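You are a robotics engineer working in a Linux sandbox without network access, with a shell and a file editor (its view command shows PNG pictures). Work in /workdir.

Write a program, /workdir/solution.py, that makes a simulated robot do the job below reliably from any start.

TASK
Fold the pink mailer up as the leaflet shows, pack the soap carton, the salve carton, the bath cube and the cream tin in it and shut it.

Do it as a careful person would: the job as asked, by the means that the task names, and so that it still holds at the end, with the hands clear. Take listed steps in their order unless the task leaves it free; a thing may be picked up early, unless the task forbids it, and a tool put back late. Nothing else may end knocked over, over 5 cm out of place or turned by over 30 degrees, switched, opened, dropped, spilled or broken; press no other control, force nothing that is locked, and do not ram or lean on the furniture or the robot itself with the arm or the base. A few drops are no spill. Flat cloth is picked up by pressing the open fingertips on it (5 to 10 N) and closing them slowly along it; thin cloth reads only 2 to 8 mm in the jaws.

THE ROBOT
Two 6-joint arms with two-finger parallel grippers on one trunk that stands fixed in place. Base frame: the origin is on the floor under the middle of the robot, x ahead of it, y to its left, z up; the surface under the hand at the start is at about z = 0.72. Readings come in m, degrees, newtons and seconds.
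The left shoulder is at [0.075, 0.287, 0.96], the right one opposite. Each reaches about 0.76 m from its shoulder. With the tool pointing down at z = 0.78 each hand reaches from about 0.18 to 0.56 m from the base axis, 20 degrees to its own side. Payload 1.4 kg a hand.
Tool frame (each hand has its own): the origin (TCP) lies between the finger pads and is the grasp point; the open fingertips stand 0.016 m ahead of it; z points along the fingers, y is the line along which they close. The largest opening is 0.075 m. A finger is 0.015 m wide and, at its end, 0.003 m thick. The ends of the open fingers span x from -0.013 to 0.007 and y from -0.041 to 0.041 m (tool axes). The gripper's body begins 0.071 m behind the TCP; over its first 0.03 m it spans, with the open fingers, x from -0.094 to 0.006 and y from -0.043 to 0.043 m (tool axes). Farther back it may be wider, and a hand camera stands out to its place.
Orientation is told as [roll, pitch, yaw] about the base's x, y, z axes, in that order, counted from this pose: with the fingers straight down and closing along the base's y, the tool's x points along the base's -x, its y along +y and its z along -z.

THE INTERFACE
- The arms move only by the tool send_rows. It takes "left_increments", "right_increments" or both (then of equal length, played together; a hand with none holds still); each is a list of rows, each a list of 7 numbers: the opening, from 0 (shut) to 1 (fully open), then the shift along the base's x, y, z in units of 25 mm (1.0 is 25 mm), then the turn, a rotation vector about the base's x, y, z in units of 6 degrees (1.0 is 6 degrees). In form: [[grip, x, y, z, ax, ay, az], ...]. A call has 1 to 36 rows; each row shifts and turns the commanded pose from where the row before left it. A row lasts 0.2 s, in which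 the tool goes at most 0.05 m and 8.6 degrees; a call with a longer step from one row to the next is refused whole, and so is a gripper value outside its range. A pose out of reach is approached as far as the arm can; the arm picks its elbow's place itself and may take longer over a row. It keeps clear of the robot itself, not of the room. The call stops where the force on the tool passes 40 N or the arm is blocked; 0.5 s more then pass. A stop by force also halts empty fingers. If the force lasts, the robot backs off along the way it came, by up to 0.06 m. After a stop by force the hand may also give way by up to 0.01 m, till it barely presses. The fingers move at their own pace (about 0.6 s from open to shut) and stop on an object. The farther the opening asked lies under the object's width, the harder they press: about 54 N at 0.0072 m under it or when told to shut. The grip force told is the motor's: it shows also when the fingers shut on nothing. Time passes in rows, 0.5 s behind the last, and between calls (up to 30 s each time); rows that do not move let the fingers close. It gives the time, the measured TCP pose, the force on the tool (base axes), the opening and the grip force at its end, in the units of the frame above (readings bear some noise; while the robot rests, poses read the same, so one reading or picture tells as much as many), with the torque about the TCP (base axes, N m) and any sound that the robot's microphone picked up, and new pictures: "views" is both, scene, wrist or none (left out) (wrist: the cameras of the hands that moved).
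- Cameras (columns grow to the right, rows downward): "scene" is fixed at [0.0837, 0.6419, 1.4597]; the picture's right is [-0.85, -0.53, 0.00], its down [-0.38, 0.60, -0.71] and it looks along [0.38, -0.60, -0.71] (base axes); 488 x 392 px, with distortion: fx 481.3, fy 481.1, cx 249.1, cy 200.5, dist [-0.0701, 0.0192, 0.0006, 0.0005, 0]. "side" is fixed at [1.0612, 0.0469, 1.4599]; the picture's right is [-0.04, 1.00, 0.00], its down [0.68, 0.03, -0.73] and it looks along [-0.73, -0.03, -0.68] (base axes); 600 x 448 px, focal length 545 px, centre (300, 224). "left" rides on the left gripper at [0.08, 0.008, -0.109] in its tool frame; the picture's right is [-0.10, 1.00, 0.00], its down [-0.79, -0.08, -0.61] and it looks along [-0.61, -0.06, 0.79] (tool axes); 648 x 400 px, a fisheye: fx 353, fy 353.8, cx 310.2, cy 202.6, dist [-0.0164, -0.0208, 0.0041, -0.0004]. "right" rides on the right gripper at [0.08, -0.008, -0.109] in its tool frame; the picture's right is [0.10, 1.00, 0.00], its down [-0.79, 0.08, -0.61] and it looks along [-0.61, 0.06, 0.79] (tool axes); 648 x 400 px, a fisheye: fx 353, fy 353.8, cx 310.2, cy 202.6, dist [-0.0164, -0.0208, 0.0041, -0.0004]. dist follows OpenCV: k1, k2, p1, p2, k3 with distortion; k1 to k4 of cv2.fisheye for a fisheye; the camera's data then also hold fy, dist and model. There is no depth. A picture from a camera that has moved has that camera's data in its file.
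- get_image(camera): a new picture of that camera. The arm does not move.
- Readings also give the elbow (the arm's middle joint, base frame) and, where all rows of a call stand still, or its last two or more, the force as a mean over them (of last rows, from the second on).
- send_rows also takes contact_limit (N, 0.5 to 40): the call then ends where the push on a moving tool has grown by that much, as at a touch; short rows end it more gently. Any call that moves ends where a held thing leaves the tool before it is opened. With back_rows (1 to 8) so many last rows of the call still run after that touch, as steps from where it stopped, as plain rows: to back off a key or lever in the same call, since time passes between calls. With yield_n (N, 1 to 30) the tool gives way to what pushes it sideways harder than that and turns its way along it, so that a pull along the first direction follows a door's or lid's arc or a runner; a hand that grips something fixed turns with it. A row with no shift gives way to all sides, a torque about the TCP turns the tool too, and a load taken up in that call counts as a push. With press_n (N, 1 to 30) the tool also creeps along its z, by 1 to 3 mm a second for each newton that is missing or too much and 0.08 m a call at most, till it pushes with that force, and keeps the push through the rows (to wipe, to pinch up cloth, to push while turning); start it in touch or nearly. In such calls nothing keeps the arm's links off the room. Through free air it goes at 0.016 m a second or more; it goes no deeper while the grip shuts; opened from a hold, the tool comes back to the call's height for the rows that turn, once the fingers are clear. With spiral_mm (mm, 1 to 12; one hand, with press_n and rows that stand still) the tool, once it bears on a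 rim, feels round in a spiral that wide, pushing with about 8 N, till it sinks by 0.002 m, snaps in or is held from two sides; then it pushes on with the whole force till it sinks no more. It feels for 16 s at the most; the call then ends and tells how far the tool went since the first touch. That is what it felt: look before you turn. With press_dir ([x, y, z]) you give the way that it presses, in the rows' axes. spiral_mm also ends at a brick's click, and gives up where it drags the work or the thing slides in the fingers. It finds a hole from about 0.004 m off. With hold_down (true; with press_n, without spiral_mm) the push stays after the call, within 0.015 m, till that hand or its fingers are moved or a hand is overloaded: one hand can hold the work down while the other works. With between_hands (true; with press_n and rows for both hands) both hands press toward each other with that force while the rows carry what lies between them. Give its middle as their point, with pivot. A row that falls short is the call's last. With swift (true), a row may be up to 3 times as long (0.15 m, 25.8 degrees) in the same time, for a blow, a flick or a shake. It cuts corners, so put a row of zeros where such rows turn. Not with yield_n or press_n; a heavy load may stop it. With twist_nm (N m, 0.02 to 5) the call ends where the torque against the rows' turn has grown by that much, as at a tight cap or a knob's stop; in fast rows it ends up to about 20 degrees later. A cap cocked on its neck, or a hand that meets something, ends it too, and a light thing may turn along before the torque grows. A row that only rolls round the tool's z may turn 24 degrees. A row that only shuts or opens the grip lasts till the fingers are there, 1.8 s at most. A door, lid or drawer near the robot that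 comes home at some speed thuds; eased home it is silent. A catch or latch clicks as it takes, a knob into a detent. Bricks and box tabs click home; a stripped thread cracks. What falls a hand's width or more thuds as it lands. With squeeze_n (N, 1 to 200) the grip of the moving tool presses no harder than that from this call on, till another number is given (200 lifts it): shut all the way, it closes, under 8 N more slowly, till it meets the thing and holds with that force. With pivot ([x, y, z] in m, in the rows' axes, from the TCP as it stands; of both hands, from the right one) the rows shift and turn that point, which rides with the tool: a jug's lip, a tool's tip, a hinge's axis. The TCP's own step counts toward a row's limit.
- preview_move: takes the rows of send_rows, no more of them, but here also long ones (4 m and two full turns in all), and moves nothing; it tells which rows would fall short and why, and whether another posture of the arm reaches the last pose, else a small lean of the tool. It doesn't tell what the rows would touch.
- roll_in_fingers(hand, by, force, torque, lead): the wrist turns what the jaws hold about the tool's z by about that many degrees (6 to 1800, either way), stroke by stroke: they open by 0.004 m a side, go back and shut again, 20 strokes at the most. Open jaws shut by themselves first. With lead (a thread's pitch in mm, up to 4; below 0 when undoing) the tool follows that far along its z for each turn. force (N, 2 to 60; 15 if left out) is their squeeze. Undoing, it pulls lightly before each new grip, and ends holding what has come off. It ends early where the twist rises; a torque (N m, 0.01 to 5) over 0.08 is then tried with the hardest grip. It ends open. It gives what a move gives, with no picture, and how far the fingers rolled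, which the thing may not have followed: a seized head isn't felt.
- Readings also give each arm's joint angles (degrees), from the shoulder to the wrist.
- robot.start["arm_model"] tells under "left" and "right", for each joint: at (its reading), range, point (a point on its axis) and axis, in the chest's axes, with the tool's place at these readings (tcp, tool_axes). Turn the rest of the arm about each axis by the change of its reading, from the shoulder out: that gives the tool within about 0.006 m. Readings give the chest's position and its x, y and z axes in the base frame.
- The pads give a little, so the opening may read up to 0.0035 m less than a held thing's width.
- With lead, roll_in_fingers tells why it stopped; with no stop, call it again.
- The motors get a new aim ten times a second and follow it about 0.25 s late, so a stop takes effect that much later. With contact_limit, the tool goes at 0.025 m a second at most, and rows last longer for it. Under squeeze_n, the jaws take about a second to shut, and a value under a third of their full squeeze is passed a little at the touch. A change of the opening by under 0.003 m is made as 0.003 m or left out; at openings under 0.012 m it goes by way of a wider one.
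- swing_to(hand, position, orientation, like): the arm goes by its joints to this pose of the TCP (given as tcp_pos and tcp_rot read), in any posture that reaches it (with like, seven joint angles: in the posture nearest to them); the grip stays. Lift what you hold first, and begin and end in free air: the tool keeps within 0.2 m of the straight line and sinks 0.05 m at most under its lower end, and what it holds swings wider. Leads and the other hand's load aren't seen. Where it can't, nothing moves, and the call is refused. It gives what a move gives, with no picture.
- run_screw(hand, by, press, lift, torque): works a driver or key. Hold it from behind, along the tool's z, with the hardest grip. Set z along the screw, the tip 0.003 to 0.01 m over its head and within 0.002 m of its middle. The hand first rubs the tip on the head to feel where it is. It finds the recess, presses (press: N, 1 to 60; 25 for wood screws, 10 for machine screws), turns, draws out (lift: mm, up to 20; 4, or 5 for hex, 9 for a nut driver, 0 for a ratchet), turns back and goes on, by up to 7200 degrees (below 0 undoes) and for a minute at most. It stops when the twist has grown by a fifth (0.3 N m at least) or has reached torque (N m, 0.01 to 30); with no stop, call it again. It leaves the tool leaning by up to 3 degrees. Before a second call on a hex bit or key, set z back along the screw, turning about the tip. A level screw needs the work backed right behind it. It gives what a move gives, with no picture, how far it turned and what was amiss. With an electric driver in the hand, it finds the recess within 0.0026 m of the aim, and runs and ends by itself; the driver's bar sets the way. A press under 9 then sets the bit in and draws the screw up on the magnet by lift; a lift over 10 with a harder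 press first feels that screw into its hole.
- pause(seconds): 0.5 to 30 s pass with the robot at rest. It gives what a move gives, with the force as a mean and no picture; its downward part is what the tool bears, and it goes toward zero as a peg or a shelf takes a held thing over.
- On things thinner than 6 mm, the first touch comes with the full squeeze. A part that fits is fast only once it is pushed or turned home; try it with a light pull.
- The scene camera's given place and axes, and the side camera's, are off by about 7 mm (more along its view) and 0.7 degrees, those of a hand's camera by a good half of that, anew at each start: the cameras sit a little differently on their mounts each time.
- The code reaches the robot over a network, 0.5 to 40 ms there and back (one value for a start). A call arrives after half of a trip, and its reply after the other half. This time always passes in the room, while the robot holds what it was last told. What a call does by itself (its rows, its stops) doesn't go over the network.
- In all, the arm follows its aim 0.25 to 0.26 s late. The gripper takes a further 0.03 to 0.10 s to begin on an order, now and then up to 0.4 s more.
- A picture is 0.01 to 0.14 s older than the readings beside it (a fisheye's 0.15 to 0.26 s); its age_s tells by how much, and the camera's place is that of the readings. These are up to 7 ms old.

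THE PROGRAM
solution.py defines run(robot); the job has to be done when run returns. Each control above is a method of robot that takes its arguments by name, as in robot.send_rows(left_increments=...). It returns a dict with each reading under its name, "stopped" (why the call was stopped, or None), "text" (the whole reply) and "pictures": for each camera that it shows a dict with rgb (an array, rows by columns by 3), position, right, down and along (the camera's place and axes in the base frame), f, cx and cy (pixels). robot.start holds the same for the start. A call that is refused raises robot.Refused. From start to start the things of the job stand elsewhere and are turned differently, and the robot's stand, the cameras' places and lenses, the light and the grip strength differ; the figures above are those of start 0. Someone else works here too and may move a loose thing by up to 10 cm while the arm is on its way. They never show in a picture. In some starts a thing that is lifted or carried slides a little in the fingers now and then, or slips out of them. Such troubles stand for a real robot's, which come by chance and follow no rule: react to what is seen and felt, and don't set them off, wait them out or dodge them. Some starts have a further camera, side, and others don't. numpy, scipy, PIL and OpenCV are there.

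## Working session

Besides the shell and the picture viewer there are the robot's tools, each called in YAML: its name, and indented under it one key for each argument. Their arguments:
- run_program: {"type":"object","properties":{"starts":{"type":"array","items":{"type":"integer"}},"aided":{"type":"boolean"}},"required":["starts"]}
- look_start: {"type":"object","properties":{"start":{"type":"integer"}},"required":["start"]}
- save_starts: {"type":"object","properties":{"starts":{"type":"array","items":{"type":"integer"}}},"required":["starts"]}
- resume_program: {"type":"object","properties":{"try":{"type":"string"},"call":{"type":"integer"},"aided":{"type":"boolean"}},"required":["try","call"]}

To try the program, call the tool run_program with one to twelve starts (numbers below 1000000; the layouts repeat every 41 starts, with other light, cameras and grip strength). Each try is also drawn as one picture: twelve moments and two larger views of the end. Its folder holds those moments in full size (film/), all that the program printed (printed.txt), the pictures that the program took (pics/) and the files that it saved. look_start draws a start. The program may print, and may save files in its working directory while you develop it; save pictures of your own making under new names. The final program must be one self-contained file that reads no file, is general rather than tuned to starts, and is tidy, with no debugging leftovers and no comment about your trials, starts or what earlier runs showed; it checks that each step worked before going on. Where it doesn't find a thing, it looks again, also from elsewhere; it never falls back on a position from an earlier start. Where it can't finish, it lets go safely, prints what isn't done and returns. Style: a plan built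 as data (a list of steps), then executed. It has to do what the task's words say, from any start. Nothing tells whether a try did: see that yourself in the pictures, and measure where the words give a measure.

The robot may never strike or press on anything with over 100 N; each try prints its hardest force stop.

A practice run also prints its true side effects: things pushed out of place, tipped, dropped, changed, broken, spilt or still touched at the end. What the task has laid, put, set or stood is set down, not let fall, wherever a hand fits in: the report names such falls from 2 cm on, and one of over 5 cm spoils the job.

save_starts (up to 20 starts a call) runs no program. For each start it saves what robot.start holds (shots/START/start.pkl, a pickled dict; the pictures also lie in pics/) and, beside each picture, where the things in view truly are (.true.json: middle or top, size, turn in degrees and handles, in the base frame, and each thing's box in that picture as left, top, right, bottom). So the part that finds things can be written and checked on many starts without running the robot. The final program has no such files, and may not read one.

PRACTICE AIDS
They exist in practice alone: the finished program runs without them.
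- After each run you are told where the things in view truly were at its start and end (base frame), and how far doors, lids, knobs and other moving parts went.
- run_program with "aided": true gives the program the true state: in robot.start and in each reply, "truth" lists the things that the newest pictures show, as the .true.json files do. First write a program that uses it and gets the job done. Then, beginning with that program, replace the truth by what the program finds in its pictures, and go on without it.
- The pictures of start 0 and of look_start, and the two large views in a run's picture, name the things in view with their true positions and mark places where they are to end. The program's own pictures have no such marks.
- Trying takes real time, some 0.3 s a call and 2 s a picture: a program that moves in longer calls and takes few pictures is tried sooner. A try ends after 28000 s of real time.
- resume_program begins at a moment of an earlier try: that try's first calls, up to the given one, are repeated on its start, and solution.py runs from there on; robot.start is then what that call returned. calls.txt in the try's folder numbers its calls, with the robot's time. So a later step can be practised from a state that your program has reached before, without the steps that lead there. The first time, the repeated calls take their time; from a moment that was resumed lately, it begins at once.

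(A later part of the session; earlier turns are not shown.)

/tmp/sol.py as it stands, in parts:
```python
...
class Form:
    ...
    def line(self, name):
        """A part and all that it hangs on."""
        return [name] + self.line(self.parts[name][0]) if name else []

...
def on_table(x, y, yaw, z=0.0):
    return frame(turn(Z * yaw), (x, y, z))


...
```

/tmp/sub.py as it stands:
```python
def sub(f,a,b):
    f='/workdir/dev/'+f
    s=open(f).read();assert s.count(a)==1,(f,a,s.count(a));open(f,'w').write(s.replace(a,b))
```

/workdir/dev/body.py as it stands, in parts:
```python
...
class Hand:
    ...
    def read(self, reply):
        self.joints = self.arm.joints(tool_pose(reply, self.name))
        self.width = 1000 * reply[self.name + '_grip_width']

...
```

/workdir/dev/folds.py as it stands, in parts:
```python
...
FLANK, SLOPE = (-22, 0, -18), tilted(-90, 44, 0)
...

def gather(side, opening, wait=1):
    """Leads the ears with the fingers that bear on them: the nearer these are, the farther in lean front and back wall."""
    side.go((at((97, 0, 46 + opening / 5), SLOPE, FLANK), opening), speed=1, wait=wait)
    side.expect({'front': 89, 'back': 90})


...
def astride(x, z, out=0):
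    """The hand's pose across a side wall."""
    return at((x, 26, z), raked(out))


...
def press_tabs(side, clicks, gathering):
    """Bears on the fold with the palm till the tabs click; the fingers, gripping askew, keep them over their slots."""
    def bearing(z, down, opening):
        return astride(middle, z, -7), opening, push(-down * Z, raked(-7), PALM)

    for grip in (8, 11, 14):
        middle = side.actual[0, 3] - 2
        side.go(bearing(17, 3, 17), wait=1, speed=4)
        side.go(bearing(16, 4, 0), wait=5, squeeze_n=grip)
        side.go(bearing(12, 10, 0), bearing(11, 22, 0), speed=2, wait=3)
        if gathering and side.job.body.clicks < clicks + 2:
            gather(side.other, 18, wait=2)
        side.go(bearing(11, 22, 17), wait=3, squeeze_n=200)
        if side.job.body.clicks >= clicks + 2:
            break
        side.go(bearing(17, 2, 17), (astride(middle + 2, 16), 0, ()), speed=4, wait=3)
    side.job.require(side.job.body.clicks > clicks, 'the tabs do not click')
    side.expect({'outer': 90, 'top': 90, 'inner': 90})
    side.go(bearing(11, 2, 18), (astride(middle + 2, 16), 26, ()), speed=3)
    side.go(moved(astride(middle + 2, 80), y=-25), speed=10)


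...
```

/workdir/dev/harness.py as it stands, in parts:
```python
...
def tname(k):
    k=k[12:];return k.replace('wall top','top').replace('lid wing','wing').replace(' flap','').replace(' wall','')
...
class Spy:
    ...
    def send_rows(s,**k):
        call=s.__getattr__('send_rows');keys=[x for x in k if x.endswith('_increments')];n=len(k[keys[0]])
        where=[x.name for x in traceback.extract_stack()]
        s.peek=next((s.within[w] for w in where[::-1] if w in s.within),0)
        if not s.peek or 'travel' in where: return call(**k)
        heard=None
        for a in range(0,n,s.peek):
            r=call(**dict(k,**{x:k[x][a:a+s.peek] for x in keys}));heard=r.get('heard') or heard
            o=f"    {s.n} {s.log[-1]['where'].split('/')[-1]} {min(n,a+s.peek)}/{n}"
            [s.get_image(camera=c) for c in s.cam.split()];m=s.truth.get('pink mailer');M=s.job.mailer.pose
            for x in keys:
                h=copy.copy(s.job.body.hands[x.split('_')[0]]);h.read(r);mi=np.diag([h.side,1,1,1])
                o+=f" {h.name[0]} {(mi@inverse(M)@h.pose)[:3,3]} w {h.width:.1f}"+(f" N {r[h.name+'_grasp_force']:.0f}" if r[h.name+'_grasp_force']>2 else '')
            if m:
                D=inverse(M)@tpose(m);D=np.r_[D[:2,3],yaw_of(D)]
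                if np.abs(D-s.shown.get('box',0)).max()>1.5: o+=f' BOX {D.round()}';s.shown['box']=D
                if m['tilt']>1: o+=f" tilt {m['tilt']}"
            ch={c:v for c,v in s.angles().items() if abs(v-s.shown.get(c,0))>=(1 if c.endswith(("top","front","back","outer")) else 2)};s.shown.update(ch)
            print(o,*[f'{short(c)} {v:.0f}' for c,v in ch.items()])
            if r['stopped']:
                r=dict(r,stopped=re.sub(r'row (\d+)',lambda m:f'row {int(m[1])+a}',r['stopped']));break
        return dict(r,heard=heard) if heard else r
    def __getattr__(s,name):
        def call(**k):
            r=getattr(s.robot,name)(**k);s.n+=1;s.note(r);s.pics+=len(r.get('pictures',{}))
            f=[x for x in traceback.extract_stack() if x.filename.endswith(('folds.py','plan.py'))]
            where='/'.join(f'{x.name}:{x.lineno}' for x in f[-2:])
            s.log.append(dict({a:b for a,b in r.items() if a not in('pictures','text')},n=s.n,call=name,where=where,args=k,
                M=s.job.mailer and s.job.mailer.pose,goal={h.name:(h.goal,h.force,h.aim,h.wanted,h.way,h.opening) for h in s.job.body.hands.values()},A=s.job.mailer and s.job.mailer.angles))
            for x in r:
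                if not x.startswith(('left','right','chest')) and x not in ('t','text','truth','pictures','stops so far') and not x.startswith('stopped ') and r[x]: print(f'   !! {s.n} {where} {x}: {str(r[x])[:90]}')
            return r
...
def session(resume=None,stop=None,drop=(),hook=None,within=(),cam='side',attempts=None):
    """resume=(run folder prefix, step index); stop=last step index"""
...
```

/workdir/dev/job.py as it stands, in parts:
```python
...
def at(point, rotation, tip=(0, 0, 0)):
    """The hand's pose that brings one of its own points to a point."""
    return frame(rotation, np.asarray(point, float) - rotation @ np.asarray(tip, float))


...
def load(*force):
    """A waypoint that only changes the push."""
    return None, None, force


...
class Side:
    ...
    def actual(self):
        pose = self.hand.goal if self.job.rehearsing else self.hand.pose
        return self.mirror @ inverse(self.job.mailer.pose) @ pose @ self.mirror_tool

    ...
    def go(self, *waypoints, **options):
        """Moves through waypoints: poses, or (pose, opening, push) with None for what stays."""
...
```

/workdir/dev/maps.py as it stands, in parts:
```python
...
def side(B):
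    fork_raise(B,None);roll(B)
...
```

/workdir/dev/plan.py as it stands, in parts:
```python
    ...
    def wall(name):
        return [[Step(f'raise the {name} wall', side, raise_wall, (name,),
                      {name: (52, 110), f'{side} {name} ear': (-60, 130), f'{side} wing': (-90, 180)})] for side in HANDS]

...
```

```bash
cd /workdir/dev; cat > tabs.py <<'EOF'
from harness import *
import glob
def rows(folder,side='right'):
    L=pickle.load(open(folder+'/log.pkl','rb'));T={};F={};out=[];cur=None
    for e in L:
        for t in e.get('truth') or []: T[t['name']]=t;F[t['name']]=e['n']
        w=e['where']
        if e['call']=='send_rows':
            if cur: out.append((cur,dict(T),dict(F)))
            cur=e if 'press_tabs' in w or 'squeeze' in w or 'gather' in w or 'roll_in' in w else None
    if cur: out.append((cur,dict(T),dict(F)))
    return out
def walls(T,F,n):
    m=T['pink mailer'];R=on_table(0,0,m['yaw'])[:3,:3];A={}
    for k,t in T.items():
        if F[k]<n: continue
        if 'now' in t: A[tname(k)]=t['now']
        if k.endswith(' ear') and 'axis' in t:
            a=R.T@np.array(t['axis']);a*=np.sign(a[2]);w='back' if 'back' in k else 'front'
            A.setdefault(w+'*',round(90-math.degrees(math.asin(a[1]))*(1 if w=='back' else -1),1))
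    return A
if __name__=='__main__':
  for f in sorted(glob.glob('/workdir/runs/1[23]*_start*/log.pkl')):
    f=f[:-8]
    try: R=rows(f)
    except Exception as e: continue
    R=[r for r in R if 'press_tabs' in r[0]['where'].split('/')[-1] and 'right_increments' in r[0]['args']]
    if not R: continue
    first=None;tries=0;line=[]
    for i,(e,T,F) in enumerate(R):
        A=walls(T,F,e['n']);click=str(e.get('heard')).count('click')
        heavy=np.linalg.norm(e['goal']['right'][1][:3])>20
        if click or (heavy and e['args'].get('squeeze_n') is None):
            tries+=1
            line.append(f"{'CLICK%d%s'%(click,'H' if heavy else 'l') if click else 'no'} f{A.get('front',A.get('front*','?'))} b{A.get('back',A.get('back*','?'))} t{A.get('right top','?')} i{A.get('right inner','?')}")
            if click: break
    print(f.split('/')[-1],' | '.join(line if len(line)<4 else line[:2]+['..%d..'%len(line)]+line[-1:]))
EOF
python3 tabs.py 2>&1 | tail -70
```

```text
120_start30 CLICK2H f91.1 b87.7 t94.3 i86.2
121_start30 CLICK2H f91.1 b87.7 t94.5 i85.7
122_start1 CLICK2l f86.0 b89.4 t94.6 i85.8
122_start10 CLICK2H f88.9 b91.1 t94.9 i85.5
122_start11 CLICK2l f87.1 b89.4 t95.0 i85.5
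122_start15 CLICK2H f87.7 b91.1 t94.9 i85.5
122_start24 no f91.1 b91.1 t69.4 i109.5 | no f91.7 b87.7 t69.8 i108.2 | ..6.. | no f91.5 b82.4 t71.1 i109.0
122_start30 CLICK2l f91.1 b91.1 t94.7 i85.8
122_start37 CLICK2H f87.7 b91.1 t94.5 i85.9
122_start4 CLICK2H f87.1 b91.1 t92.5 i88.0
122_start6 CLICK2H f87.7 b91.1 t93.7 i86.8
122_start7 CLICK2l f89.4 b91.1 t94.9 i85.5
122_start8 CLICK2H f87.7 b91.1 t94.8 i85.6
123_start16 CLICK2l f86.6 b90.0 t82.4 i98.0
123_start17 CLICK2H f91.1 b87.7 t94.4 i85.7
123_start19 no f85.4 b91.7 t69.8 i110.3 | no f84.8 b91.7 t69.5 i110.6 | ..4.. | CLICK2l f84.3 b90.0 t81.6 i98.8
123_start20 no f82.5 b91.7 t69.7 i110.4 | no f82.0 b91.5 t69.7 i110.4 | ..5.. | CLICK2l f90.9 b87.7 t81.0 i99.4
123_start22 CLICK2H f88.3 b90.0 t94.3 i86.0
123_start23 CLICK2H f86.0 b91.1 t94.3 i86.1
123_start25 CLICK2H f91.3 b87.7 t94.3 i86.0
123_start27 CLICK2l f89.4 b90.0 t81.8 i98.6
123_start29 no f82.0 b91.5 t69.9 i110.1 | no f82.0 b91.5 t70.7 i109.4 | ..9.. | no f82.0 b91.5 t66.8 i113.1
123_start31 CLICK2H f83.7 b91.1 t86.5 i93.9
128_start29 no f83.1 b91.5 t70.6 i109.5 | no f82.0 b91.5 t70.9 i109.1 | no f82.0 b91.5 t70.0 i110.0
129_start29 CLICK2l f85.4 b91.3 t94.1 i86.4
130_start20 no f84.8 b91.5 t71.0 i109.1 | no f84.8 b91.5 t69.8 i110.3 | ..6.. | no f83.1 b91.5 t69.9 i110.2
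130_start29 CLICK2l f84.3 b90.6 t82.7 i97.7
132_start16 CLICK2H f87.1 b90.6 t95.1 i85.3
132_start17 CLICK2l f89.4 b90.0 t82.7 i97.7
132_start20 CLICK2l f87.7 b91.3 t81.0 i99.4
132_start21 CLICK2l f87.7 b91.1 t81.4 i99.0
132_start22 CLICK2l f91.1 b88.9 t82.6 i97.8
132_start24 no f88.9 b91.1 t68.7 i110.1 | CLICK2H f88.9 b91.1 t94.9 i85.5
132_start25 CLICK2H f91.1 b87.1 t94.2 i86.2
132_start26 no f86.0 b91.5 t69.8 i110.2 | no f87.1 b91.3 t76.6 i103.6 | CLICK2H f87.1 b91.3 t84.3 i96.0
132_start28 CLICK2l f88.9 b88.3 t83.0 i97.5
132_start29 no f84.3 b91.5 t71.2 i108.9 | no f84.3 b91.5 t70.4 i109.6 | ..4.. | CLICK2l f88.7 b88.3 t81.7 i98.7
132_start31 CLICK2l f87.7 b90.0 t82.1 i98.3
137_start42 CLICK2l f85.4 b88.3 t83.1 i97.3
137_start43 no f83.7 b91.5 t70.7 i109.3 | no f83.7 b91.5 t70.8 i109.3 | ..4.. | CLICK2l f89.4 b89.4 t81.3 i99.1
137_start44 no f83.7 b91.7 t69.6 i110.4 | no f84.3 b91.5 t70.8 i109.2 | ..6.. | no f82.5 b91.5 t70.0 i110.0
137_start46 no f86.0 b91.7 t70.7 i109.4 | no f86.0 b91.7 t70.4 i109.7 | ..6.. | no f84.3 b91.5 t70.1 i109.9
137_start91 CLICK2H f88.3 b91.1 t94.1 i86.3
```

```bash
cd /workdir/dev; cat > /tmp/t.py <<'EOF'
exec(open('/tmp/sub.py').read())
sub('folds.py','''def gather(side, opening, wait=1):
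    """Leads the ears with the fingers that bear on them: the nearer these are, the farther in lean front and back wall."""
    side.go((at((97, 0, 46 + opening / 5), SLOPE, FLANK), opening), speed=1, wait=wait)
''','''def gather(side, opening, y=-1, wait=1):
    """Leads the ears with the fingers that bear on them: the nearer these are, the farther in lean front and back wall."""
    side.go((at((97, y, 46 + opening / 5), SLOPE, FLANK), opening), speed=1, wait=wait)
''')
sub('folds.py','''    for grip in (8, 11, 14):
        middle = side.actual[0, 3] - 2
        side.go(bearing(17, 3, 17), wait=1, speed=4)
        side.go(bearing(16, 4, 0), wait=5, squeeze_n=grip)
        side.go(bearing(12, 10, 0), bearing(11, 22, 0), speed=2, wait=3)
        if gathering and side.job.body.clicks < clicks + 2:
            gather(side.other, 18, wait=2)
        side.go(bearing(11, 22, 17), wait=3, squeeze_n=200)
        if side.job.body.clicks >= clicks + 2:
            break
        side.go(bearing(17, 2, 17), (astride(middle + 2, 16), 0, ()), speed=4, wait=3)
''','''    def home():
        return side.job.body.clicks >= clicks + 2

    for grip, y, eased in ((8, -1, 27), (11, -4, 27), (14, 1, 28), (11, -6, 30)):
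        middle = side.actual[0, 3] - 2
        side.go(bearing(17, 3, 17), wait=1, speed=4)
        if gathering and not home():
            gather(side.other, eased, y, wait=3)  # A wall that is drawn right in gets under the fold.
        side.go(bearing(16, 4, 0), wait=5, squeeze_n=grip)
        side.go(bearing(12, 10, 0), bearing(11, 22, 0), speed=2, wait=3)
        if gathering:
            gather(side.other, 19, y, wait=2)
        side.go(bearing(11, 22, 17), wait=3, squeeze_n=200)
        if home():
            break
        side.go(bearing(17, 2, 17), (astride(middle + 2, 16), 0, ()), speed=4, wait=3)
''')
EOF
python3 - < /tmp/t.py; timeout 300 python3 dry.py 3; cat > ../solution.py <<'EOF'
import sys; sys.path.insert(0,'/workdir/dev')
from harness import *
def run(robot):
    session(attempts=3,within=dict(press_tabs=36,gather=36,roll_in=36,squeeze=36,fold_tuck=36,lead_tuck_in=36,shut_lid=36,fold_wings=0),cam='side scene')(robot)
EOF
sed -i 's/\[s.get_image(camera=c) for c in s.cam.split()\];m=/[s.get_image(camera=c) for c in s.cam.split() if c in s.start["pictures"]];m=/' harness.py; grep -c 'if c in s.start\["pictures"\]' harness.py; python3 -c "import harness"
```

```text
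3 [449. 122. -95.] 300.0 [382.  74. -64.]l [ 372.   85. -118.]l [410. -20. -94.]l 0 D Aso 1 D 2 Asa Acr D 3 4 5 6 7 8 9 10 11 12 | t 927 n 330 p 206 cpu 52
1
```

run_program:
  starts: [44,46,43,91,42,29,20,24,26,31,30,56]
  aided: true

```text
start 44: the program ran to its end; ended at 1427 s after 775 calls; force stops 0; side effects: none; picture: runs/138_start44/film.png
truly, at the start (base frame, m): pink mailer middle [0.449, 0.122, 0.721], turned -95.0 degrees; soap carton middle [0.391, 0.396, 0.73], turned -108.0 degrees; pink mailer inside top [0.453, 0.121, 0.723], turned -95.0 degrees; salve carton middle [0.347, -0.232, 0.73], turned -91.0 degrees; bath cube middle [0.456, 0.406, 0.731], turned -93.0 degrees; cream tin middle [0.476, -0.248, 0.729], turned -112.0 degrees; pink mailer left front ear middle [0.379, 0.248, 0.721], turned to -0.0 degrees (shut 90.0, open 0.0); pink mailer left inner wall middle [0.467, 0.313, 0.721], turned to 0.0 degrees (shut 90.0, open 0.0); pink mailer left wall top middle [0.464, 0.281, 0.721], turned to 0.0 degrees (shut 90.0, open 0.0); pink mailer left outer wall middle [0.461, 0.249, 0.721], turned to -0.0 degrees (shut 90.0, open 0.0); pink mailer front wall middle [0.367, 0.13, 0.721], turned to 0.0 degrees (shut 90.0, open 0.0); pink mailer left back ear middle [0.541, 0.232, 0.721], turned to 0.0 degrees (shut 90.0, open 0.0); pink mailer right front ear middle [0.356, 0.011, 0.721], turned to -0.0 degrees (shut 90.0, open 0.0); pink mailer right inner wall middle [0.431, -0.069, 0.721], turned to 0.0 degrees (shut 90.0, open 0.0); pink mailer right wall top middle [0.434, -0.037, 0.721], turned to 0.0 degrees (shut 90.0, open 0.0); pink mailer right outer wall middle [0.437, -0.005, 0.721], turned to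 -0.0 degrees (shut 90.0, open 0.0)
truly, at the end (base frame, m): pink mailer left wall top middle [0.404, 0.073, 0.779], turned to 93.7 degrees (shut 90.0, open 0.0); pink mailer right wall top middle [0.399, -0.118, 0.779], turned to 91.8 degrees (shut 90.0, open 0.0); pink mailer left outer wall middle [0.404, 0.076, 0.751], turned to 89.5 degrees (shut 90.0, open 0.0); pink mailer right outer wall middle [0.399, -0.121, 0.751], turned to 89.5 degrees (shut 90.0, open 0.0); pink mailer left inner wall middle [0.404, 0.069, 0.751], turned to 85.6 degrees (shut 90.0, open 0.0); pink mailer left lid wing middle [0.404, 0.06, 0.757], turned to 103.3 degrees (shut 90.0, open 0.0); pink mailer right inner wall middle [0.399, -0.114, 0.751], turned to 87.4 degrees (shut 90.0, open 0.0); pink mailer right lid wing middle [0.4, -0.105, 0.757], turned to 103.3 degrees (shut 90.0, open 0.0); pink mailer lid middle [0.402, -0.022, 0.777], turned to 91.5 degrees (shut 90.0, open 0.0); pink mailer back wall middle [0.455, -0.024, 0.751], turned to 91.0 degrees (shut 90.0, open 0.0); pink mailer front wall middle [0.347, -0.021, 0.75], turned to 89.4 degrees (shut 90.0, open 0.0); mailer leaflet middle [0.82, 0.07, 0.853], turned -90.0 degrees
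truly, parts that move: pink mailer left front ear turns from 90 (shut) to 0 (open) degrees: -0 at the start, -32.7 to 162.6 on the way, 89.5 at the end; pink mailer left inner wall turns from 90 (shut) to 0 (open) degrees: 0 at the start, 0 to 106.9 on the way, 85.6 at the end; pink mailer left wall top turns from 90 (shut) to 0 (open) degrees: 0 at the start, -0.4 to 112.5 on the way, 93.7 at the end; pink mailer left outer wall turns from 90 (shut) to 0 (open) degrees: -0 at the start, -0 to 90.4 on the way, 89.5 at the end; pink mailer front wall turns from 90 (shut) to 0 (open) degrees: 0 at the start, 0 to 146.4 on the way, 89.4 at the end; pink mailer left back ear turns from 90 (shut) to 0 (open) degrees: 0 at the start, -29.1 to 156.6 on the way, 89.5 at the end; pink mailer right front ear turns from 90 (shut) to 0 (open) degrees: -0 at the start, -9.7 to 161.4 on the way, 89.5 at the end; pink mailer right inner wall turns from 90 (shut) to 0 (open) degrees: 0 at the start, 0 to 111.4 on the way, 87.4 at the end
shut the lid: the lid is at 81 degrees
shut the lid: the lid is at 82 degrees
end [13] call 775 t 1426 real 3818 cpu 152 pics 392

start 46: the simulator could not run this start; take another

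start 43: the simulator could not run this start; take another

start 91: the simulator could not run this start; take another

start 42: the program ran to its end; ended at 1346 s after 727 calls; force stops 0; side effects: none; picture: runs/138_start42/film.png
truly, at the start (base frame, m): pink mailer middle [0.411, 0.108, 0.721], turned -66.0 degrees; soap carton middle [0.356, 0.364, 0.73], turned -94.0 degrees; pink mailer inside top [0.414, 0.11, 0.723], turned -66.0 degrees; salve carton middle [0.358, -0.276, 0.73], turned -113.0 degrees; bath cube middle [0.449, 0.401, 0.731], turned -98.0 degrees; cream tin middle [0.442, -0.233, 0.729], turned -75.0 degrees; pink mailer right front ear middle [0.383, -0.033, 0.721], turned to -0.0 degrees (shut 90.0, open 0.0); pink mailer front wall middle [0.335, 0.075, 0.721], turned to 0.0 degrees (shut 90.0, open 0.0); pink mailer right outer wall middle [0.462, -0.009, 0.721], turned to -0.0 degrees (shut 90.0, open 0.0); pink mailer left wall top middle [0.347, 0.254, 0.721], turned to 0.0 degrees (shut 90.0, open 0.0); pink mailer left outer wall middle [0.36, 0.225, 0.721], turned to -0.0 degrees (shut 90.0, open 0.0); pink mailer right wall top middle [0.475, -0.039, 0.721], turned to 0.0 degrees (shut 90.0, open 0.0); pink mailer left inner wall middle [0.334, 0.284, 0.721], turned to 0.0 degrees (shut 90.0, open 0.0); pink mailer left front ear middle [0.288, 0.184, 0.721], turned to -0.0 degrees (shut 90.0, open 0.0); pink mailer right inner wall middle [0.487, -0.068, 0.721], turned to 0.0 degrees (shut 90.0, open 0.0); pink mailer left back ear middle [0.438, 0.249, 0.721], turned to 0.0 degrees (shut 90.0, open 0.0)
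truly, at the end (base frame, m): pink mailer right wall top middle [0.403, -0.134, 0.779], turned to 92.6 degrees (shut 90.0, open 0.0); pink mailer left wall top middle [0.413, 0.056, 0.779], turned to 93.8 degrees (shut 90.0, open 0.0); pink mailer right outer wall middle [0.403, -0.138, 0.751], turned to 89.5 degrees (shut 90.0, open 0.0); pink mailer left outer wall middle [0.413, 0.059, 0.751], turned to 89.5 degrees (shut 90.0, open 0.0); pink mailer right inner wall middle [0.404, -0.13, 0.751], turned to 86.7 degrees (shut 90.0, open 0.0); pink mailer left inner wall middle [0.413, 0.052, 0.751], turned to 85.5 degrees (shut 90.0, open 0.0); pink mailer right lid wing middle [0.405, -0.121, 0.757], turned to 103.3 degrees (shut 90.0, open 0.0); pink mailer left lid wing middle [0.413, 0.043, 0.757], turned to 103.3 degrees (shut 90.0, open 0.0); pink mailer lid middle [0.408, -0.039, 0.777], turned to 91.2 degrees (shut 90.0, open 0.0); pink mailer front wall middle [0.354, -0.036, 0.75], turned to 89.1 degrees (shut 90.0, open 0.0); pink mailer back wall middle [0.461, -0.042, 0.751], turned to 91.3 degrees (shut 90.0, open 0.0)
truly, parts that move: pink mailer right front ear turns from 90 (shut) to 0 (open) degrees: -0 at the start, -34.6 to 162.3 on the way, 89.5 at the end; pink mailer front wall turns from 90 (shut) to 0 (open) degrees: 0 at the start, -0.1 to 145.6 on the way, 89.1 at the end; pink mailer right outer wall turns from 90 (shut) to 0 (open) degrees: -0 at the start, -0.1 to 90.4 on the way, 89.5 at the end; pink mailer left wall top turns from 90 (shut) to 0 (open) degrees: 0 at the start, -0.5 to 105.7 on the way, 93.8 at the end; pink mailer left outer wall turns from 90 (shut) to 0 (open) degrees: -0 at the start, -0.1 to 90.4 on the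 way, 89.5 at the end; pink mailer right wall top turns from 90 (shut) to 0 (open) degrees: 0 at the start, -0.6 to 95 on the way, 92.6 at the end; pink mailer left inner wall turns from 90 (shut) to 0 (open) degrees: 0 at the start, 0 to 112 on the way, 85.5 at the end; pink mailer left front ear turns from 90 (shut) to 0 (open) degrees: -0 at the start, -8.4 to 160 on the way, 89.5 at the end
end [13] call 727 t 1345 real 3632 cpu 148 pics 356

start 29: the simulator could not run this start; take another

start 20: the simulator could not run this start; take another

start 24: the simulator could not run this start; take another

start 26: the simulator could not run this start; take another

start 31: the simulator could not run this start; take another

start 30: the program ran to its end; ended at 1270 s after 707 calls; force stops 0; side effects: none; picture: runs/138_start30/film.png
truly, at the start (base frame, m): pink mailer middle [0.328, -0.077, 0.721], turned -56.0 degrees; soap carton middle [0.317, 0.258, 0.73], turned -96.0 degrees; pink mailer inside top [0.331, -0.075, 0.723], turned -56.0 degrees; salve carton middle [0.295, -0.348, 0.73], turned -77.0 degrees; bath cube middle [0.414, 0.289, 0.731], turned -82.0 degrees; cream tin middle [0.402, -0.334, 0.729], turned -90.0 degrees; pink mailer right front ear middle [0.327, -0.221, 0.721], turned to -0.0 degrees (shut 90.0, open 0.0); pink mailer right outer wall middle [0.399, -0.183, 0.721], turned to -0.0 degrees (shut 90.0, open 0.0); pink mailer right wall top middle [0.417, -0.21, 0.721], turned to 0.0 degrees (shut 90.0, open 0.0); pink mailer right inner wall middle [0.435, -0.236, 0.721], turned to 0.0 degrees (shut 90.0, open 0.0); pink mailer front wall middle [0.259, -0.124, 0.721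], turned to 0.0 degrees (shut 90.0, open 0.0); pink mailer left back ear middle [0.329, 0.067, 0.721], turned to 0.0 degrees (shut 90.0, open 0.0); pink mailer right back ear middle [0.462, -0.13, 0.721], turned to 0.0 degrees (shut 90.0, open 0.0); pink mailer left lid wing middle [0.403, 0.105, 0.721], turned to 0.0 degrees (shut 90.0, open 0.0); pink mailer left wall top middle [0.238, 0.055, 0.721], turned to -0.0 degrees (shut 90.0, open 0.0); pink mailer left inner wall middle [0.22, 0.081, 0.721], turned to 0.0 degrees (shut 90.0, open 0.0)
truly, at the end (base frame, m): pink mailer middle [0.403, -0.023, 0.721], turned -96.0 degrees; pink mailer left wall top middle [0.413, 0.072, 0.779], turned to 93.7 degrees (shut 90.0, open 0.0); pink mailer right wall top middle [0.393, -0.118, 0.779], turned to 90.6 degrees (shut 90.0, open 0.0); pink mailer left outer wall middle [0.414, 0.075, 0.751], turned to 89.5 degrees (shut 90.0, open 0.0); pink mailer right outer wall middle [0.393, -0.121, 0.751], turned to 89.5 degrees (shut 90.0, open 0.0); pink mailer left inner wall middle [0.413, 0.068, 0.751], turned to 85.6 degrees (shut 90.0, open 0.0); pink mailer left lid wing middle [0.412, 0.059, 0.757], turned to 103.2 degrees (shut 90.0, open 0.0); pink mailer right inner wall middle [0.394, -0.114, 0.751], turned to 89.3 degrees (shut 90.0, open 0.0); pink mailer right lid wing middle [0.395, -0.105, 0.756], turned to 103.2 degrees (shut 90.0, open 0.0); pink mailer lid middle [0.404, -0.023, 0.777], turned to 91.2 degrees (shut 90.0, open 0.0); pink mailer front wall middle [0.349, -0.017, 0.75], turned to 89.1 degrees (shut 90.0, open 0.0); pink mailer back wall middle [0.456, -0.028, 0.751], turned to 91.3 degrees (shut 90.0, open 0.0); mailer leaflet middle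 [0.77, -0.03, 0.853], turned -90.0 degrees
truly, parts that move: pink mailer right front ear turns from 90 (shut) to 0 (open) degrees: -0 at the start, -12.6 to 163.9 on the way, 89.5 at the end; pink mailer right outer wall turns from 90 (shut) to 0 (open) degrees: -0 at the start, -0.1 to 90.4 on the way, 89.5 at the end; pink mailer right wall top turns from 90 (shut) to 0 (open) degrees: 0 at the start, -0.5 to 104.3 on the way, 90.6 at the end; pink mailer right inner wall turns from 90 (shut) to 0 (open) degrees: 0 at the start, 0 to 112 on the way, 89.3 at the end; pink mailer front wall turns from 90 (shut) to 0 (open) degrees: 0 at the start, 0 to 148.4 on the way, 89.1 at the end; pink mailer left back ear turns from 90 (shut) to 0 (open) degrees: 0 at the start, -28.6 to 155.9 on the way, 89.5 at the end; pink mailer right back ear turns from 90 (shut) to 0 (open) degrees: 0 at the start, -1.3 to 154 on the way, 89.5 at the end; pink mailer left lid wing turns from 90 (shut) to 0 (open) degrees: 0 at the start, -1.4 to 172 on the way, 103.2 at the end
end [13] call 707 t 1269 real 3476 cpu 156 pics 347

start 56: the simulator could not run this start; take another
```

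```bash
cp /workdir/dev/sol_v3.py /workdir/solution.py; cd /workdir/runs; ls -d 138*; ls 138_start46 2>/dev/null; df -h /workdir /tmp | cat; du -sh /workdir/runs; free -g; for s in 44 42 30; do echo "== $s"; sed -n '/^\[6\]/,/^\[7\]/p' 138_start$s/out.txt | cut -c1-150 | grep -v "look\|^\[" | tail -n +6| head -24; done
```

```text
138_start20
138_start24
138_start26
138_start29
138_start30
138_start31
138_start42
138_start43
138_start44
138_start46
138_start56
138_start91
looks
out.txt
pics
printed.txt
solution.py
Filesystem      Size  Used Avail Use% Mounted on
/dev/vda        252G   21G   61G  26% /
/dev/vda        252G   21G   61G  26% /
19G	/workdir/runs
               total        used        free      shared  buff/cache   available
Mem:               3           0           3           0           0           3
Swap:              0           0           0
== 44
    356 squeeze:282 8/8 r [82.7 30.4 18.7] w 34.3 Rinner 58 Rtop 95
    359 squeeze:283 11/11 r [92.6 30.9 20.4] w 9.2 N 50 BOX [-4. -1. -1.] front 85 LBear 94 Rinner 111 Rtop 69
    362 press_tabs:300 6/6 r [92.5 27.7 15.1] w 16.7 N 2 Rinner 108
    365 gather:211 4/4 l [67.   3.7 50.6] w 26.5 front 83 back 89
    368 press_tabs:303 6/6 r [93.1 27.9 14.4] w 12.2 N 8 Rinner 106 Rtop 75
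   !! 371 fold_side:351/press_tabs:304 heard: click, click
    371 press_tabs:304 9/9 r [95.1 26.   9.9] w 12.9 N 10 Rinner 99 Rtop 82
    374 gather:211 4/4 l [68.7  3.8 47.5] w 19.0 front 86 Rinner 95 Rtop 86 back 91
    377 press_tabs:307 4/4 r [95.1 27.2  9. ] w 17.0 front 88 Rinner 86 Rtop 94
    380 press_tabs:313 9/9 r [93.3 25.5 17.2] w 25.8
    383 press_tabs:314 7/7 r [91.5  2.1 80.9] w 25.8
== 42
    348 squeeze:282 8/8 r [83.4 26.7 15.7] w 34.1 Rtop 90 Rinner 66
    351 squeeze:283 11/11 r [94.  27.5 17. ] w 9.0 N 58 front 85 Router 90 Rtop 69 LFear 86 Rinner 111 LBear 87
    354 press_tabs:300 6/6 r [95.6 21.5 12. ] w 16.5
    357 gather:211 4/4 l [66.4  2.2 50.8] w 26.4 front 82 back 88
    360 press_tabs:303 6/6 r [96.  21.4 11.8] w 13.8 N 8
   !! 363 fold_side:351/press_tabs:304 heard: click, click
    363 press_tabs:304 9/9 r [95.7 18.7  7.6] w 13.8 N 8 front 83 Rtop 80 Rinner 100
    366 gather:211 4/4 l [67.3  2.5 47.8] w 18.7 front 85 Rtop 93 Rinner 87 back 91
    369 press_tabs:307 4/4 r [96.6 19.1  6. ] w 17.0 N 3 Rtop 95
    372 press_tabs:313 9/9 r [93.9 26.  16.5] w 25.7
    375 press_tabs:314 7/7 r [90.6  1.5 81.5] w 25.7
== 30
    346 squeeze:282 8/8 r [81.9 27.5 17.8] w 33.9 Rtop 92 Rinner 63
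    349 squeeze:283 12/12 r [90.6 28.6 19.1] w 9.0 N 50 BOX [-3.  0.  1.] Rtop 68 Rinner 112 LFear 90
    352 press_tabs:300 5/5 r [90.3 24.4 12.9] w 17.4 Rtop 69 Rinner 107
    355 gather:211 4/4 l [73.2 -6.1 48. ] w 25.8 front 89 back 82
    358 press_tabs:303 6/6 r [91.8 24.2 12.5] w 13.2 N 10 Rinner 110
    361 press_tabs:304 9/9 r [92.8 22.6  9.6] w 13.5 N 12 Rtop 76 Rinner 105 LBear 76
    364 gather:211 4/4 l [74.  -6.2 44.6] w 18.3 Rtop 79 Rinner 101 front 91 back 83
   !! 367 fold_side:351/press_tabs:307 heard: click, click
    367 press_tabs:307 4/4 r [92.9 23.8  9.4] w 16.8 Rtop 87 Rinner 93
    370 press_tabs:313 9/9 r [90.7 24.3 15.2] w 26.1 Rtop 91 Rinner 89 back 88
    373 press_tabs:314 7/7 r [87.9  0.9 80.5] w 26.1
```

```bash
cd /workdir/runs; sed -n '/^\[12\]/,$p' 138_start44/out.txt | cut -c1-170 | grep -v fold_tuck; echo; sed -n '/^\[12\]/,$p' 138_start42/out.txt | cut -c1-170 | grep -v fold_tuck
```

```text
[12] call 584 t 1175 real 3081: shut the lid (right)
  588 look l at [407. -13. -92.] moved [ 1.   0.3 -0. ] ERR [ 2.4 -1.   0.6]
  607 look l at [405. -18. -94.] moved [-1.9 -4.5 -1.7] ERR [ 2.  -0.7 -0.1] | Rwing 172~172
  627 look r at [405. -24. -91.] moved [ 0.3 -6.   2.7] ERR [ 1.4 -1.7  0.6] lid 16(15) | Rwing 103~100 Lwing 172~172
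    665 release_wing:396 15/15 l [127.7  27.  101.5] w 36.0 BOX [-3.  8.  1.] lid 20 Lwing 109
    668 lead_tuck_in:478 2/2 l [160.7  54.8 101. ] w 36.0
    672 lead_tuck_in:480 11/11 l [-4.2 71.4 41.3] w 0.0 N 37
    675 lead_tuck_in:486 4/4 r [ 25.    8.1 131.9] w 29.2 N 7 lid 27
    678 lead_tuck_in:484 1/1 l [-4.8 69.8 40.6] w 0.0 N 37
    681 lead_tuck_in:486 6/6 r [ 25.5  -9.7 112.8] w 29.9 N 2 lid 43 Lwing 104
    684 lead_tuck_in:486 4/4 r [ 25.7 -16.8  98.8] w 30.6 N 5 lid 53
    687 lead_tuck_in:486 2/2 r [ 26.  -19.6  92.2] w 30.6 N 5 lid 58
    690 lead_tuck_in:486 2/2 r [ 25.8 -21.7  80.3] w 32.0 N 4 lid 66
    693 lead_tuck_in:487 1/1 l [-5.2 70.9 40.9] w 0.0 N 37
    696 lead_tuck_in:488 10/10 r [ 23.4 -52.7  66.2] w 71.7 BOX [-3. -3. -1.] lid 75 tuck 101
    699 shut_lid:500 4/4 r [ 23.7 -54.7  61. ] w 71.7 lid 81 tuck 98
    702 shut_lid:500 4/4 r [ 23.2 -55.6  59.4] w 71.7
    706 shut_lid:502 14/14 r [ 24.9 -50.5  91.7] w 71.7 back 90
    709 shut_lid:503 4/4 r [ 25.9 -50.8 136.9] w 71.7
    712 shut_lid:505 8/8 l [43.3 76.4 44.6] w 0.0 N 37
  717 look r at [403. -22. -92.] moved [-2.1  1.3 -0.7] ERR [ 2.3 -1.4 -0.1] lid 81(82) | Lwing 103~100 tuck 96~88
  723 look lr at [403. -22. -91.] moved [-0.5  0.2  0.1] ERR [ 1.7 -1.1  0. ] lid 81(82) tuck 92(96) Lwing 99(103) Rwing 98(103)
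shut the lid: the lid is at 81 degrees
  727 look lr at [403. -22. -91.] moved [-0.1 -0.3  0. ] ERR [ 1.6 -1.5  0.1] lid 81(82) tuck 92(96) Lwing 95(103) Rwing 97(103)
    729 shut_lid:500 9/9 r [ 26.7 -63.5  63.6] w 71.7 BOX [-1. -2. -0.]
    732 shut_lid:500 4/4 r [ 27.5 -61.7  61.4] w 71.7 back 89 lid 83 tuck 95
    736 shut_lid:502 14/14 r [ 23.9 -51.7  91.3] w 71.7
    739 shut_lid:503 4/4 r [ 24.1 -49.2 136.2] w 71.7
  744 look r at [404. -23. -91.] moved [ 1.  -0.3  0. ] ERR [ 1.6 -1.8  0.1] lid 82(83)
  749 look lr at [404. -22. -91.] moved [ 0.1  0.3 -0. ] ERR [ 1.7 -1.5  0.1] lid 82(83) tuck 87(95) Lwing 91(103) Rwing 92(103)
shut the lid: the lid is at 82 degrees
  753 look lr at [404. -23. -91.] moved [-0. -0.  0.] ERR [ 1.7 -1.5  0.1] lid 82(83) tuck 87(95) Lwing 86(103) Rwing 85(103)
    755 shut_lid:500 8/8 r [ 25.4 -61.8  62.7] w 71.7
    758 shut_lid:500 4/4 r [ 26.1 -65.3  48.6] w 71.7 back 91 lid 92 tuck 88
    762 shut_lid:502 14/14 r [ 23.6 -50.4  90.3] w 71.7
    765 shut_lid:503 4/4 r [ 23.9 -49.8 137.3] w 71.7
  770 look r at [403. -23. -92.] moved [-0.2 -0.6 -0.2] ERR [ 1.4 -2.1 -0.1] lid 91(92) | tuck 88~88
  775 look lr at [404. -22. -92.] moved [ 0.2  0.6 -0. ] ERR [ 1.6 -1.5 -0.2] lid 89(92) tuck 86(88) Lwing 86(103) Rwing 85(103)
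end [13] call 775 t 1426 real 3818 cpu 152 pics 392

[12] call 591 t 1188 real 3111: shut the lid (right)
  595 look l at [409. -31. -92.] moved [2.  0.5 0.1] ERR [ 2.3 -0.6  0.5]
  614 look l at [409. -37. -94.] moved [ 0.4 -5.6 -1.6] ERR [ 1.7 -1.5  0.8] | Rwing 172~172
  634 look r at [412. -41. -91.] moved [ 2.9 -4.   2.5] ERR [ 0.7 -2.4  0.3] lid 16(14) | Rwing 103~100 Lwing 172~172
    666 release_wing:396 15/15 l [129.7  32.3 102.7] w 36.7 Lwing 109
    669 lead_tuck_in:478 2/2 l [159.7  60.5 101.7] w 36.7
    673 lead_tuck_in:480 11/11 l [-3.4 64.3 36.6] w 0.0 N 45
    676 lead_tuck_in:486 4/4 r [ 26.5   5.9 134.9] w 28.6 N 5 lid 24
    679 lead_tuck_in:484 1/1 l [-4.  63.1 38.9] w 0.0 N 45
    682 lead_tuck_in:486 6/6 r [ 27.4  -8.1 122.5] w 28.7 N 6 lid 35
    685 lead_tuck_in:486 4/4 r [ 28.4 -18.  100.3] w 30.3 N 5 BOX [-0.  2.  1.] lid 52
    688 lead_tuck_in:486 2/2 r [ 27.9 -20.6  90.4] w 32.4 N 9 lid 58
    691 lead_tuck_in:486 2/2 r [ 27.9 -21.9  81.6] w 31.5 N 4 BOX [-1.  4.  2.] lid 66
    694 lead_tuck_in:486 2/2 r [ 27.7 -20.8  75.5] w 35.1 N 4 lid 68 Lwing 104
    697 lead_tuck_in:487 1/1 l [-5.9 71.5 40.7] w 0.0 N 45 BOX [-3.  7.  1.]
    700 lead_tuck_in:488 11/11 r [ 23.7 -55.2  65.9] w 72.2 BOX [-1. -6. -2.] lid 75 tuck 101
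    703 shut_lid:500 4/4 r [ 23.7 -58.5  55.4] w 72.2 lid 85 tuck 94
    706 shut_lid:500 4/4 r [ 22.6 -62.1  47.6] w 72.2 lid 91 tuck 88
    710 shut_lid:502 14/14 r [ 24.7 -50.6  93.3] w 72.2
    713 shut_lid:503 4/4 r [ 24.6 -50.6 136.7] w 72.2
    716 shut_lid:505 8/8 l [44.9 80.8 44.7] w 0.0 N 45
  721 look r at [410. -38. -93.] moved [-1.4  2.3 -2. ] ERR [4.3 0.8 0.3] lid 92(91) | Lwing 103~100 tuck 88~88
  727 look lr at [408. -42. -93.] moved [-2.2 -3.1 -0. ] ERR [ 2.1 -2.3  0.3] lid 91(91) tuck 87(88) Lwing 100(103) Rwing 100(103)
end [13] call 727 t 1345 real 3632 cpu 148 pics 356
```

```bash
cd /workdir; ls -la . dev | head -80; cmp solution.py dev/sol_v3.py && echo same; wc -l solution.py
```

```text
.:
total 148
drwxr-xr-x   7 agent agent   4096 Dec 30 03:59 .
drwxr-xr-x  22 root  root    4096 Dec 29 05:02 ..
drwxr-xr-x   4 agent agent   4096 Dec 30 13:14 dev
-rwxr-xr-x   1 agent agent    101 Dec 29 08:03 dry.sh
drwxr-xr-x   2 agent agent   4096 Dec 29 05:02 pics
drwxr-xr-x 250 agent agent  12288 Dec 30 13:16 runs
drwxr-xr-x  82 agent agent   4096 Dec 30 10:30 shots
-rw-r--r--   1 agent agent 107179 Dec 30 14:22 solution.py
drwxr-xr-x   3 agent agent   4096 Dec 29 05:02 start0

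dev:
total 468
drwxr-xr-x 4 agent agent   4096 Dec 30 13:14 .
drwxr-xr-x 7 agent agent   4096 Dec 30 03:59 ..
drwxr-xr-x 2 agent agent   4096 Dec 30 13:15 __pycache__
-rw-r--r-- 1 agent agent   1944 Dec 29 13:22 an.py
-rw-r--r-- 1 agent agent  15730 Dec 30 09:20 body.py
-rw-r--r-- 1 agent agent   1018 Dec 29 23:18 build.py
-rw-r--r-- 1 agent agent    865 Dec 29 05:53 cal.pkl
-rw-r--r-- 1 agent agent   2293 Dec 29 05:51 cal0.py
-rw-r--r-- 1 agent agent   1456 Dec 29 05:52 cal1.py
-rw-r--r-- 1 agent agent   2086 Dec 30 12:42 calib.py
-rw-r--r-- 1 agent agent   1563 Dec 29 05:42 cam.py
-rw-r--r-- 1 agent agent    350 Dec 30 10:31 cast.py
-rw-r--r-- 1 agent agent   2752 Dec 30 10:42 dry.py
-rw-r--r-- 1 agent agent   3647 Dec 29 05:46 fit0.py
-rw-r--r-- 1 agent agent  23234 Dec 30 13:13 folds.py
-rw-r--r-- 1 agent agent   3161 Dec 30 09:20 geo.py
-rw-r--r-- 1 agent agent  13446 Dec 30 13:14 harness.py
-rw-r--r-- 1 agent agent  18180 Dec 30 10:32 job.py
-rw-r--r-- 1 agent agent   3428 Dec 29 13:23 kin.py
-rw-r--r-- 1 agent agent  27004 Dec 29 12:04 lab.py
-rw-r--r-- 1 agent agent    490 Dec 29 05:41 ls.py
-rw-r--r-- 1 agent agent   2537 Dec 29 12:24 maps.py
-rw-r--r-- 1 agent agent   4708 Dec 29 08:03 model.py
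-rw-r--r-- 1 agent agent    803 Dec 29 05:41 mont.py
-rw-r--r-- 1 agent agent   4044 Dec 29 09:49 off.py
drwxr-xr-x 2 agent agent   4096 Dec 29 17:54 old
-rw-r--r-- 1 agent agent    894 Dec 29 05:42 parts.py
-rw-r--r-- 1 agent agent  19941 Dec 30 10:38 plan.py
-rw-r--r-- 1 agent agent   5750 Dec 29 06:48 rig.py
-rw-r--r-- 1 agent agent  15358 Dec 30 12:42 sight.py
-rw-r--r-- 1 agent agent 105664 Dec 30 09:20 sol_v2.py
-rw-r--r-- 1 agent agent 107179 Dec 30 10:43 sol_v3.py
-rw-r--r-- 1 agent agent   1857 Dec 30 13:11 tabs.py
-rw-r--r-- 1 agent agent   6547 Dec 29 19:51 things.py
-rw-r--r-- 1 agent agent   1220 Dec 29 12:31 vt.py
same
2224 solution.py
```

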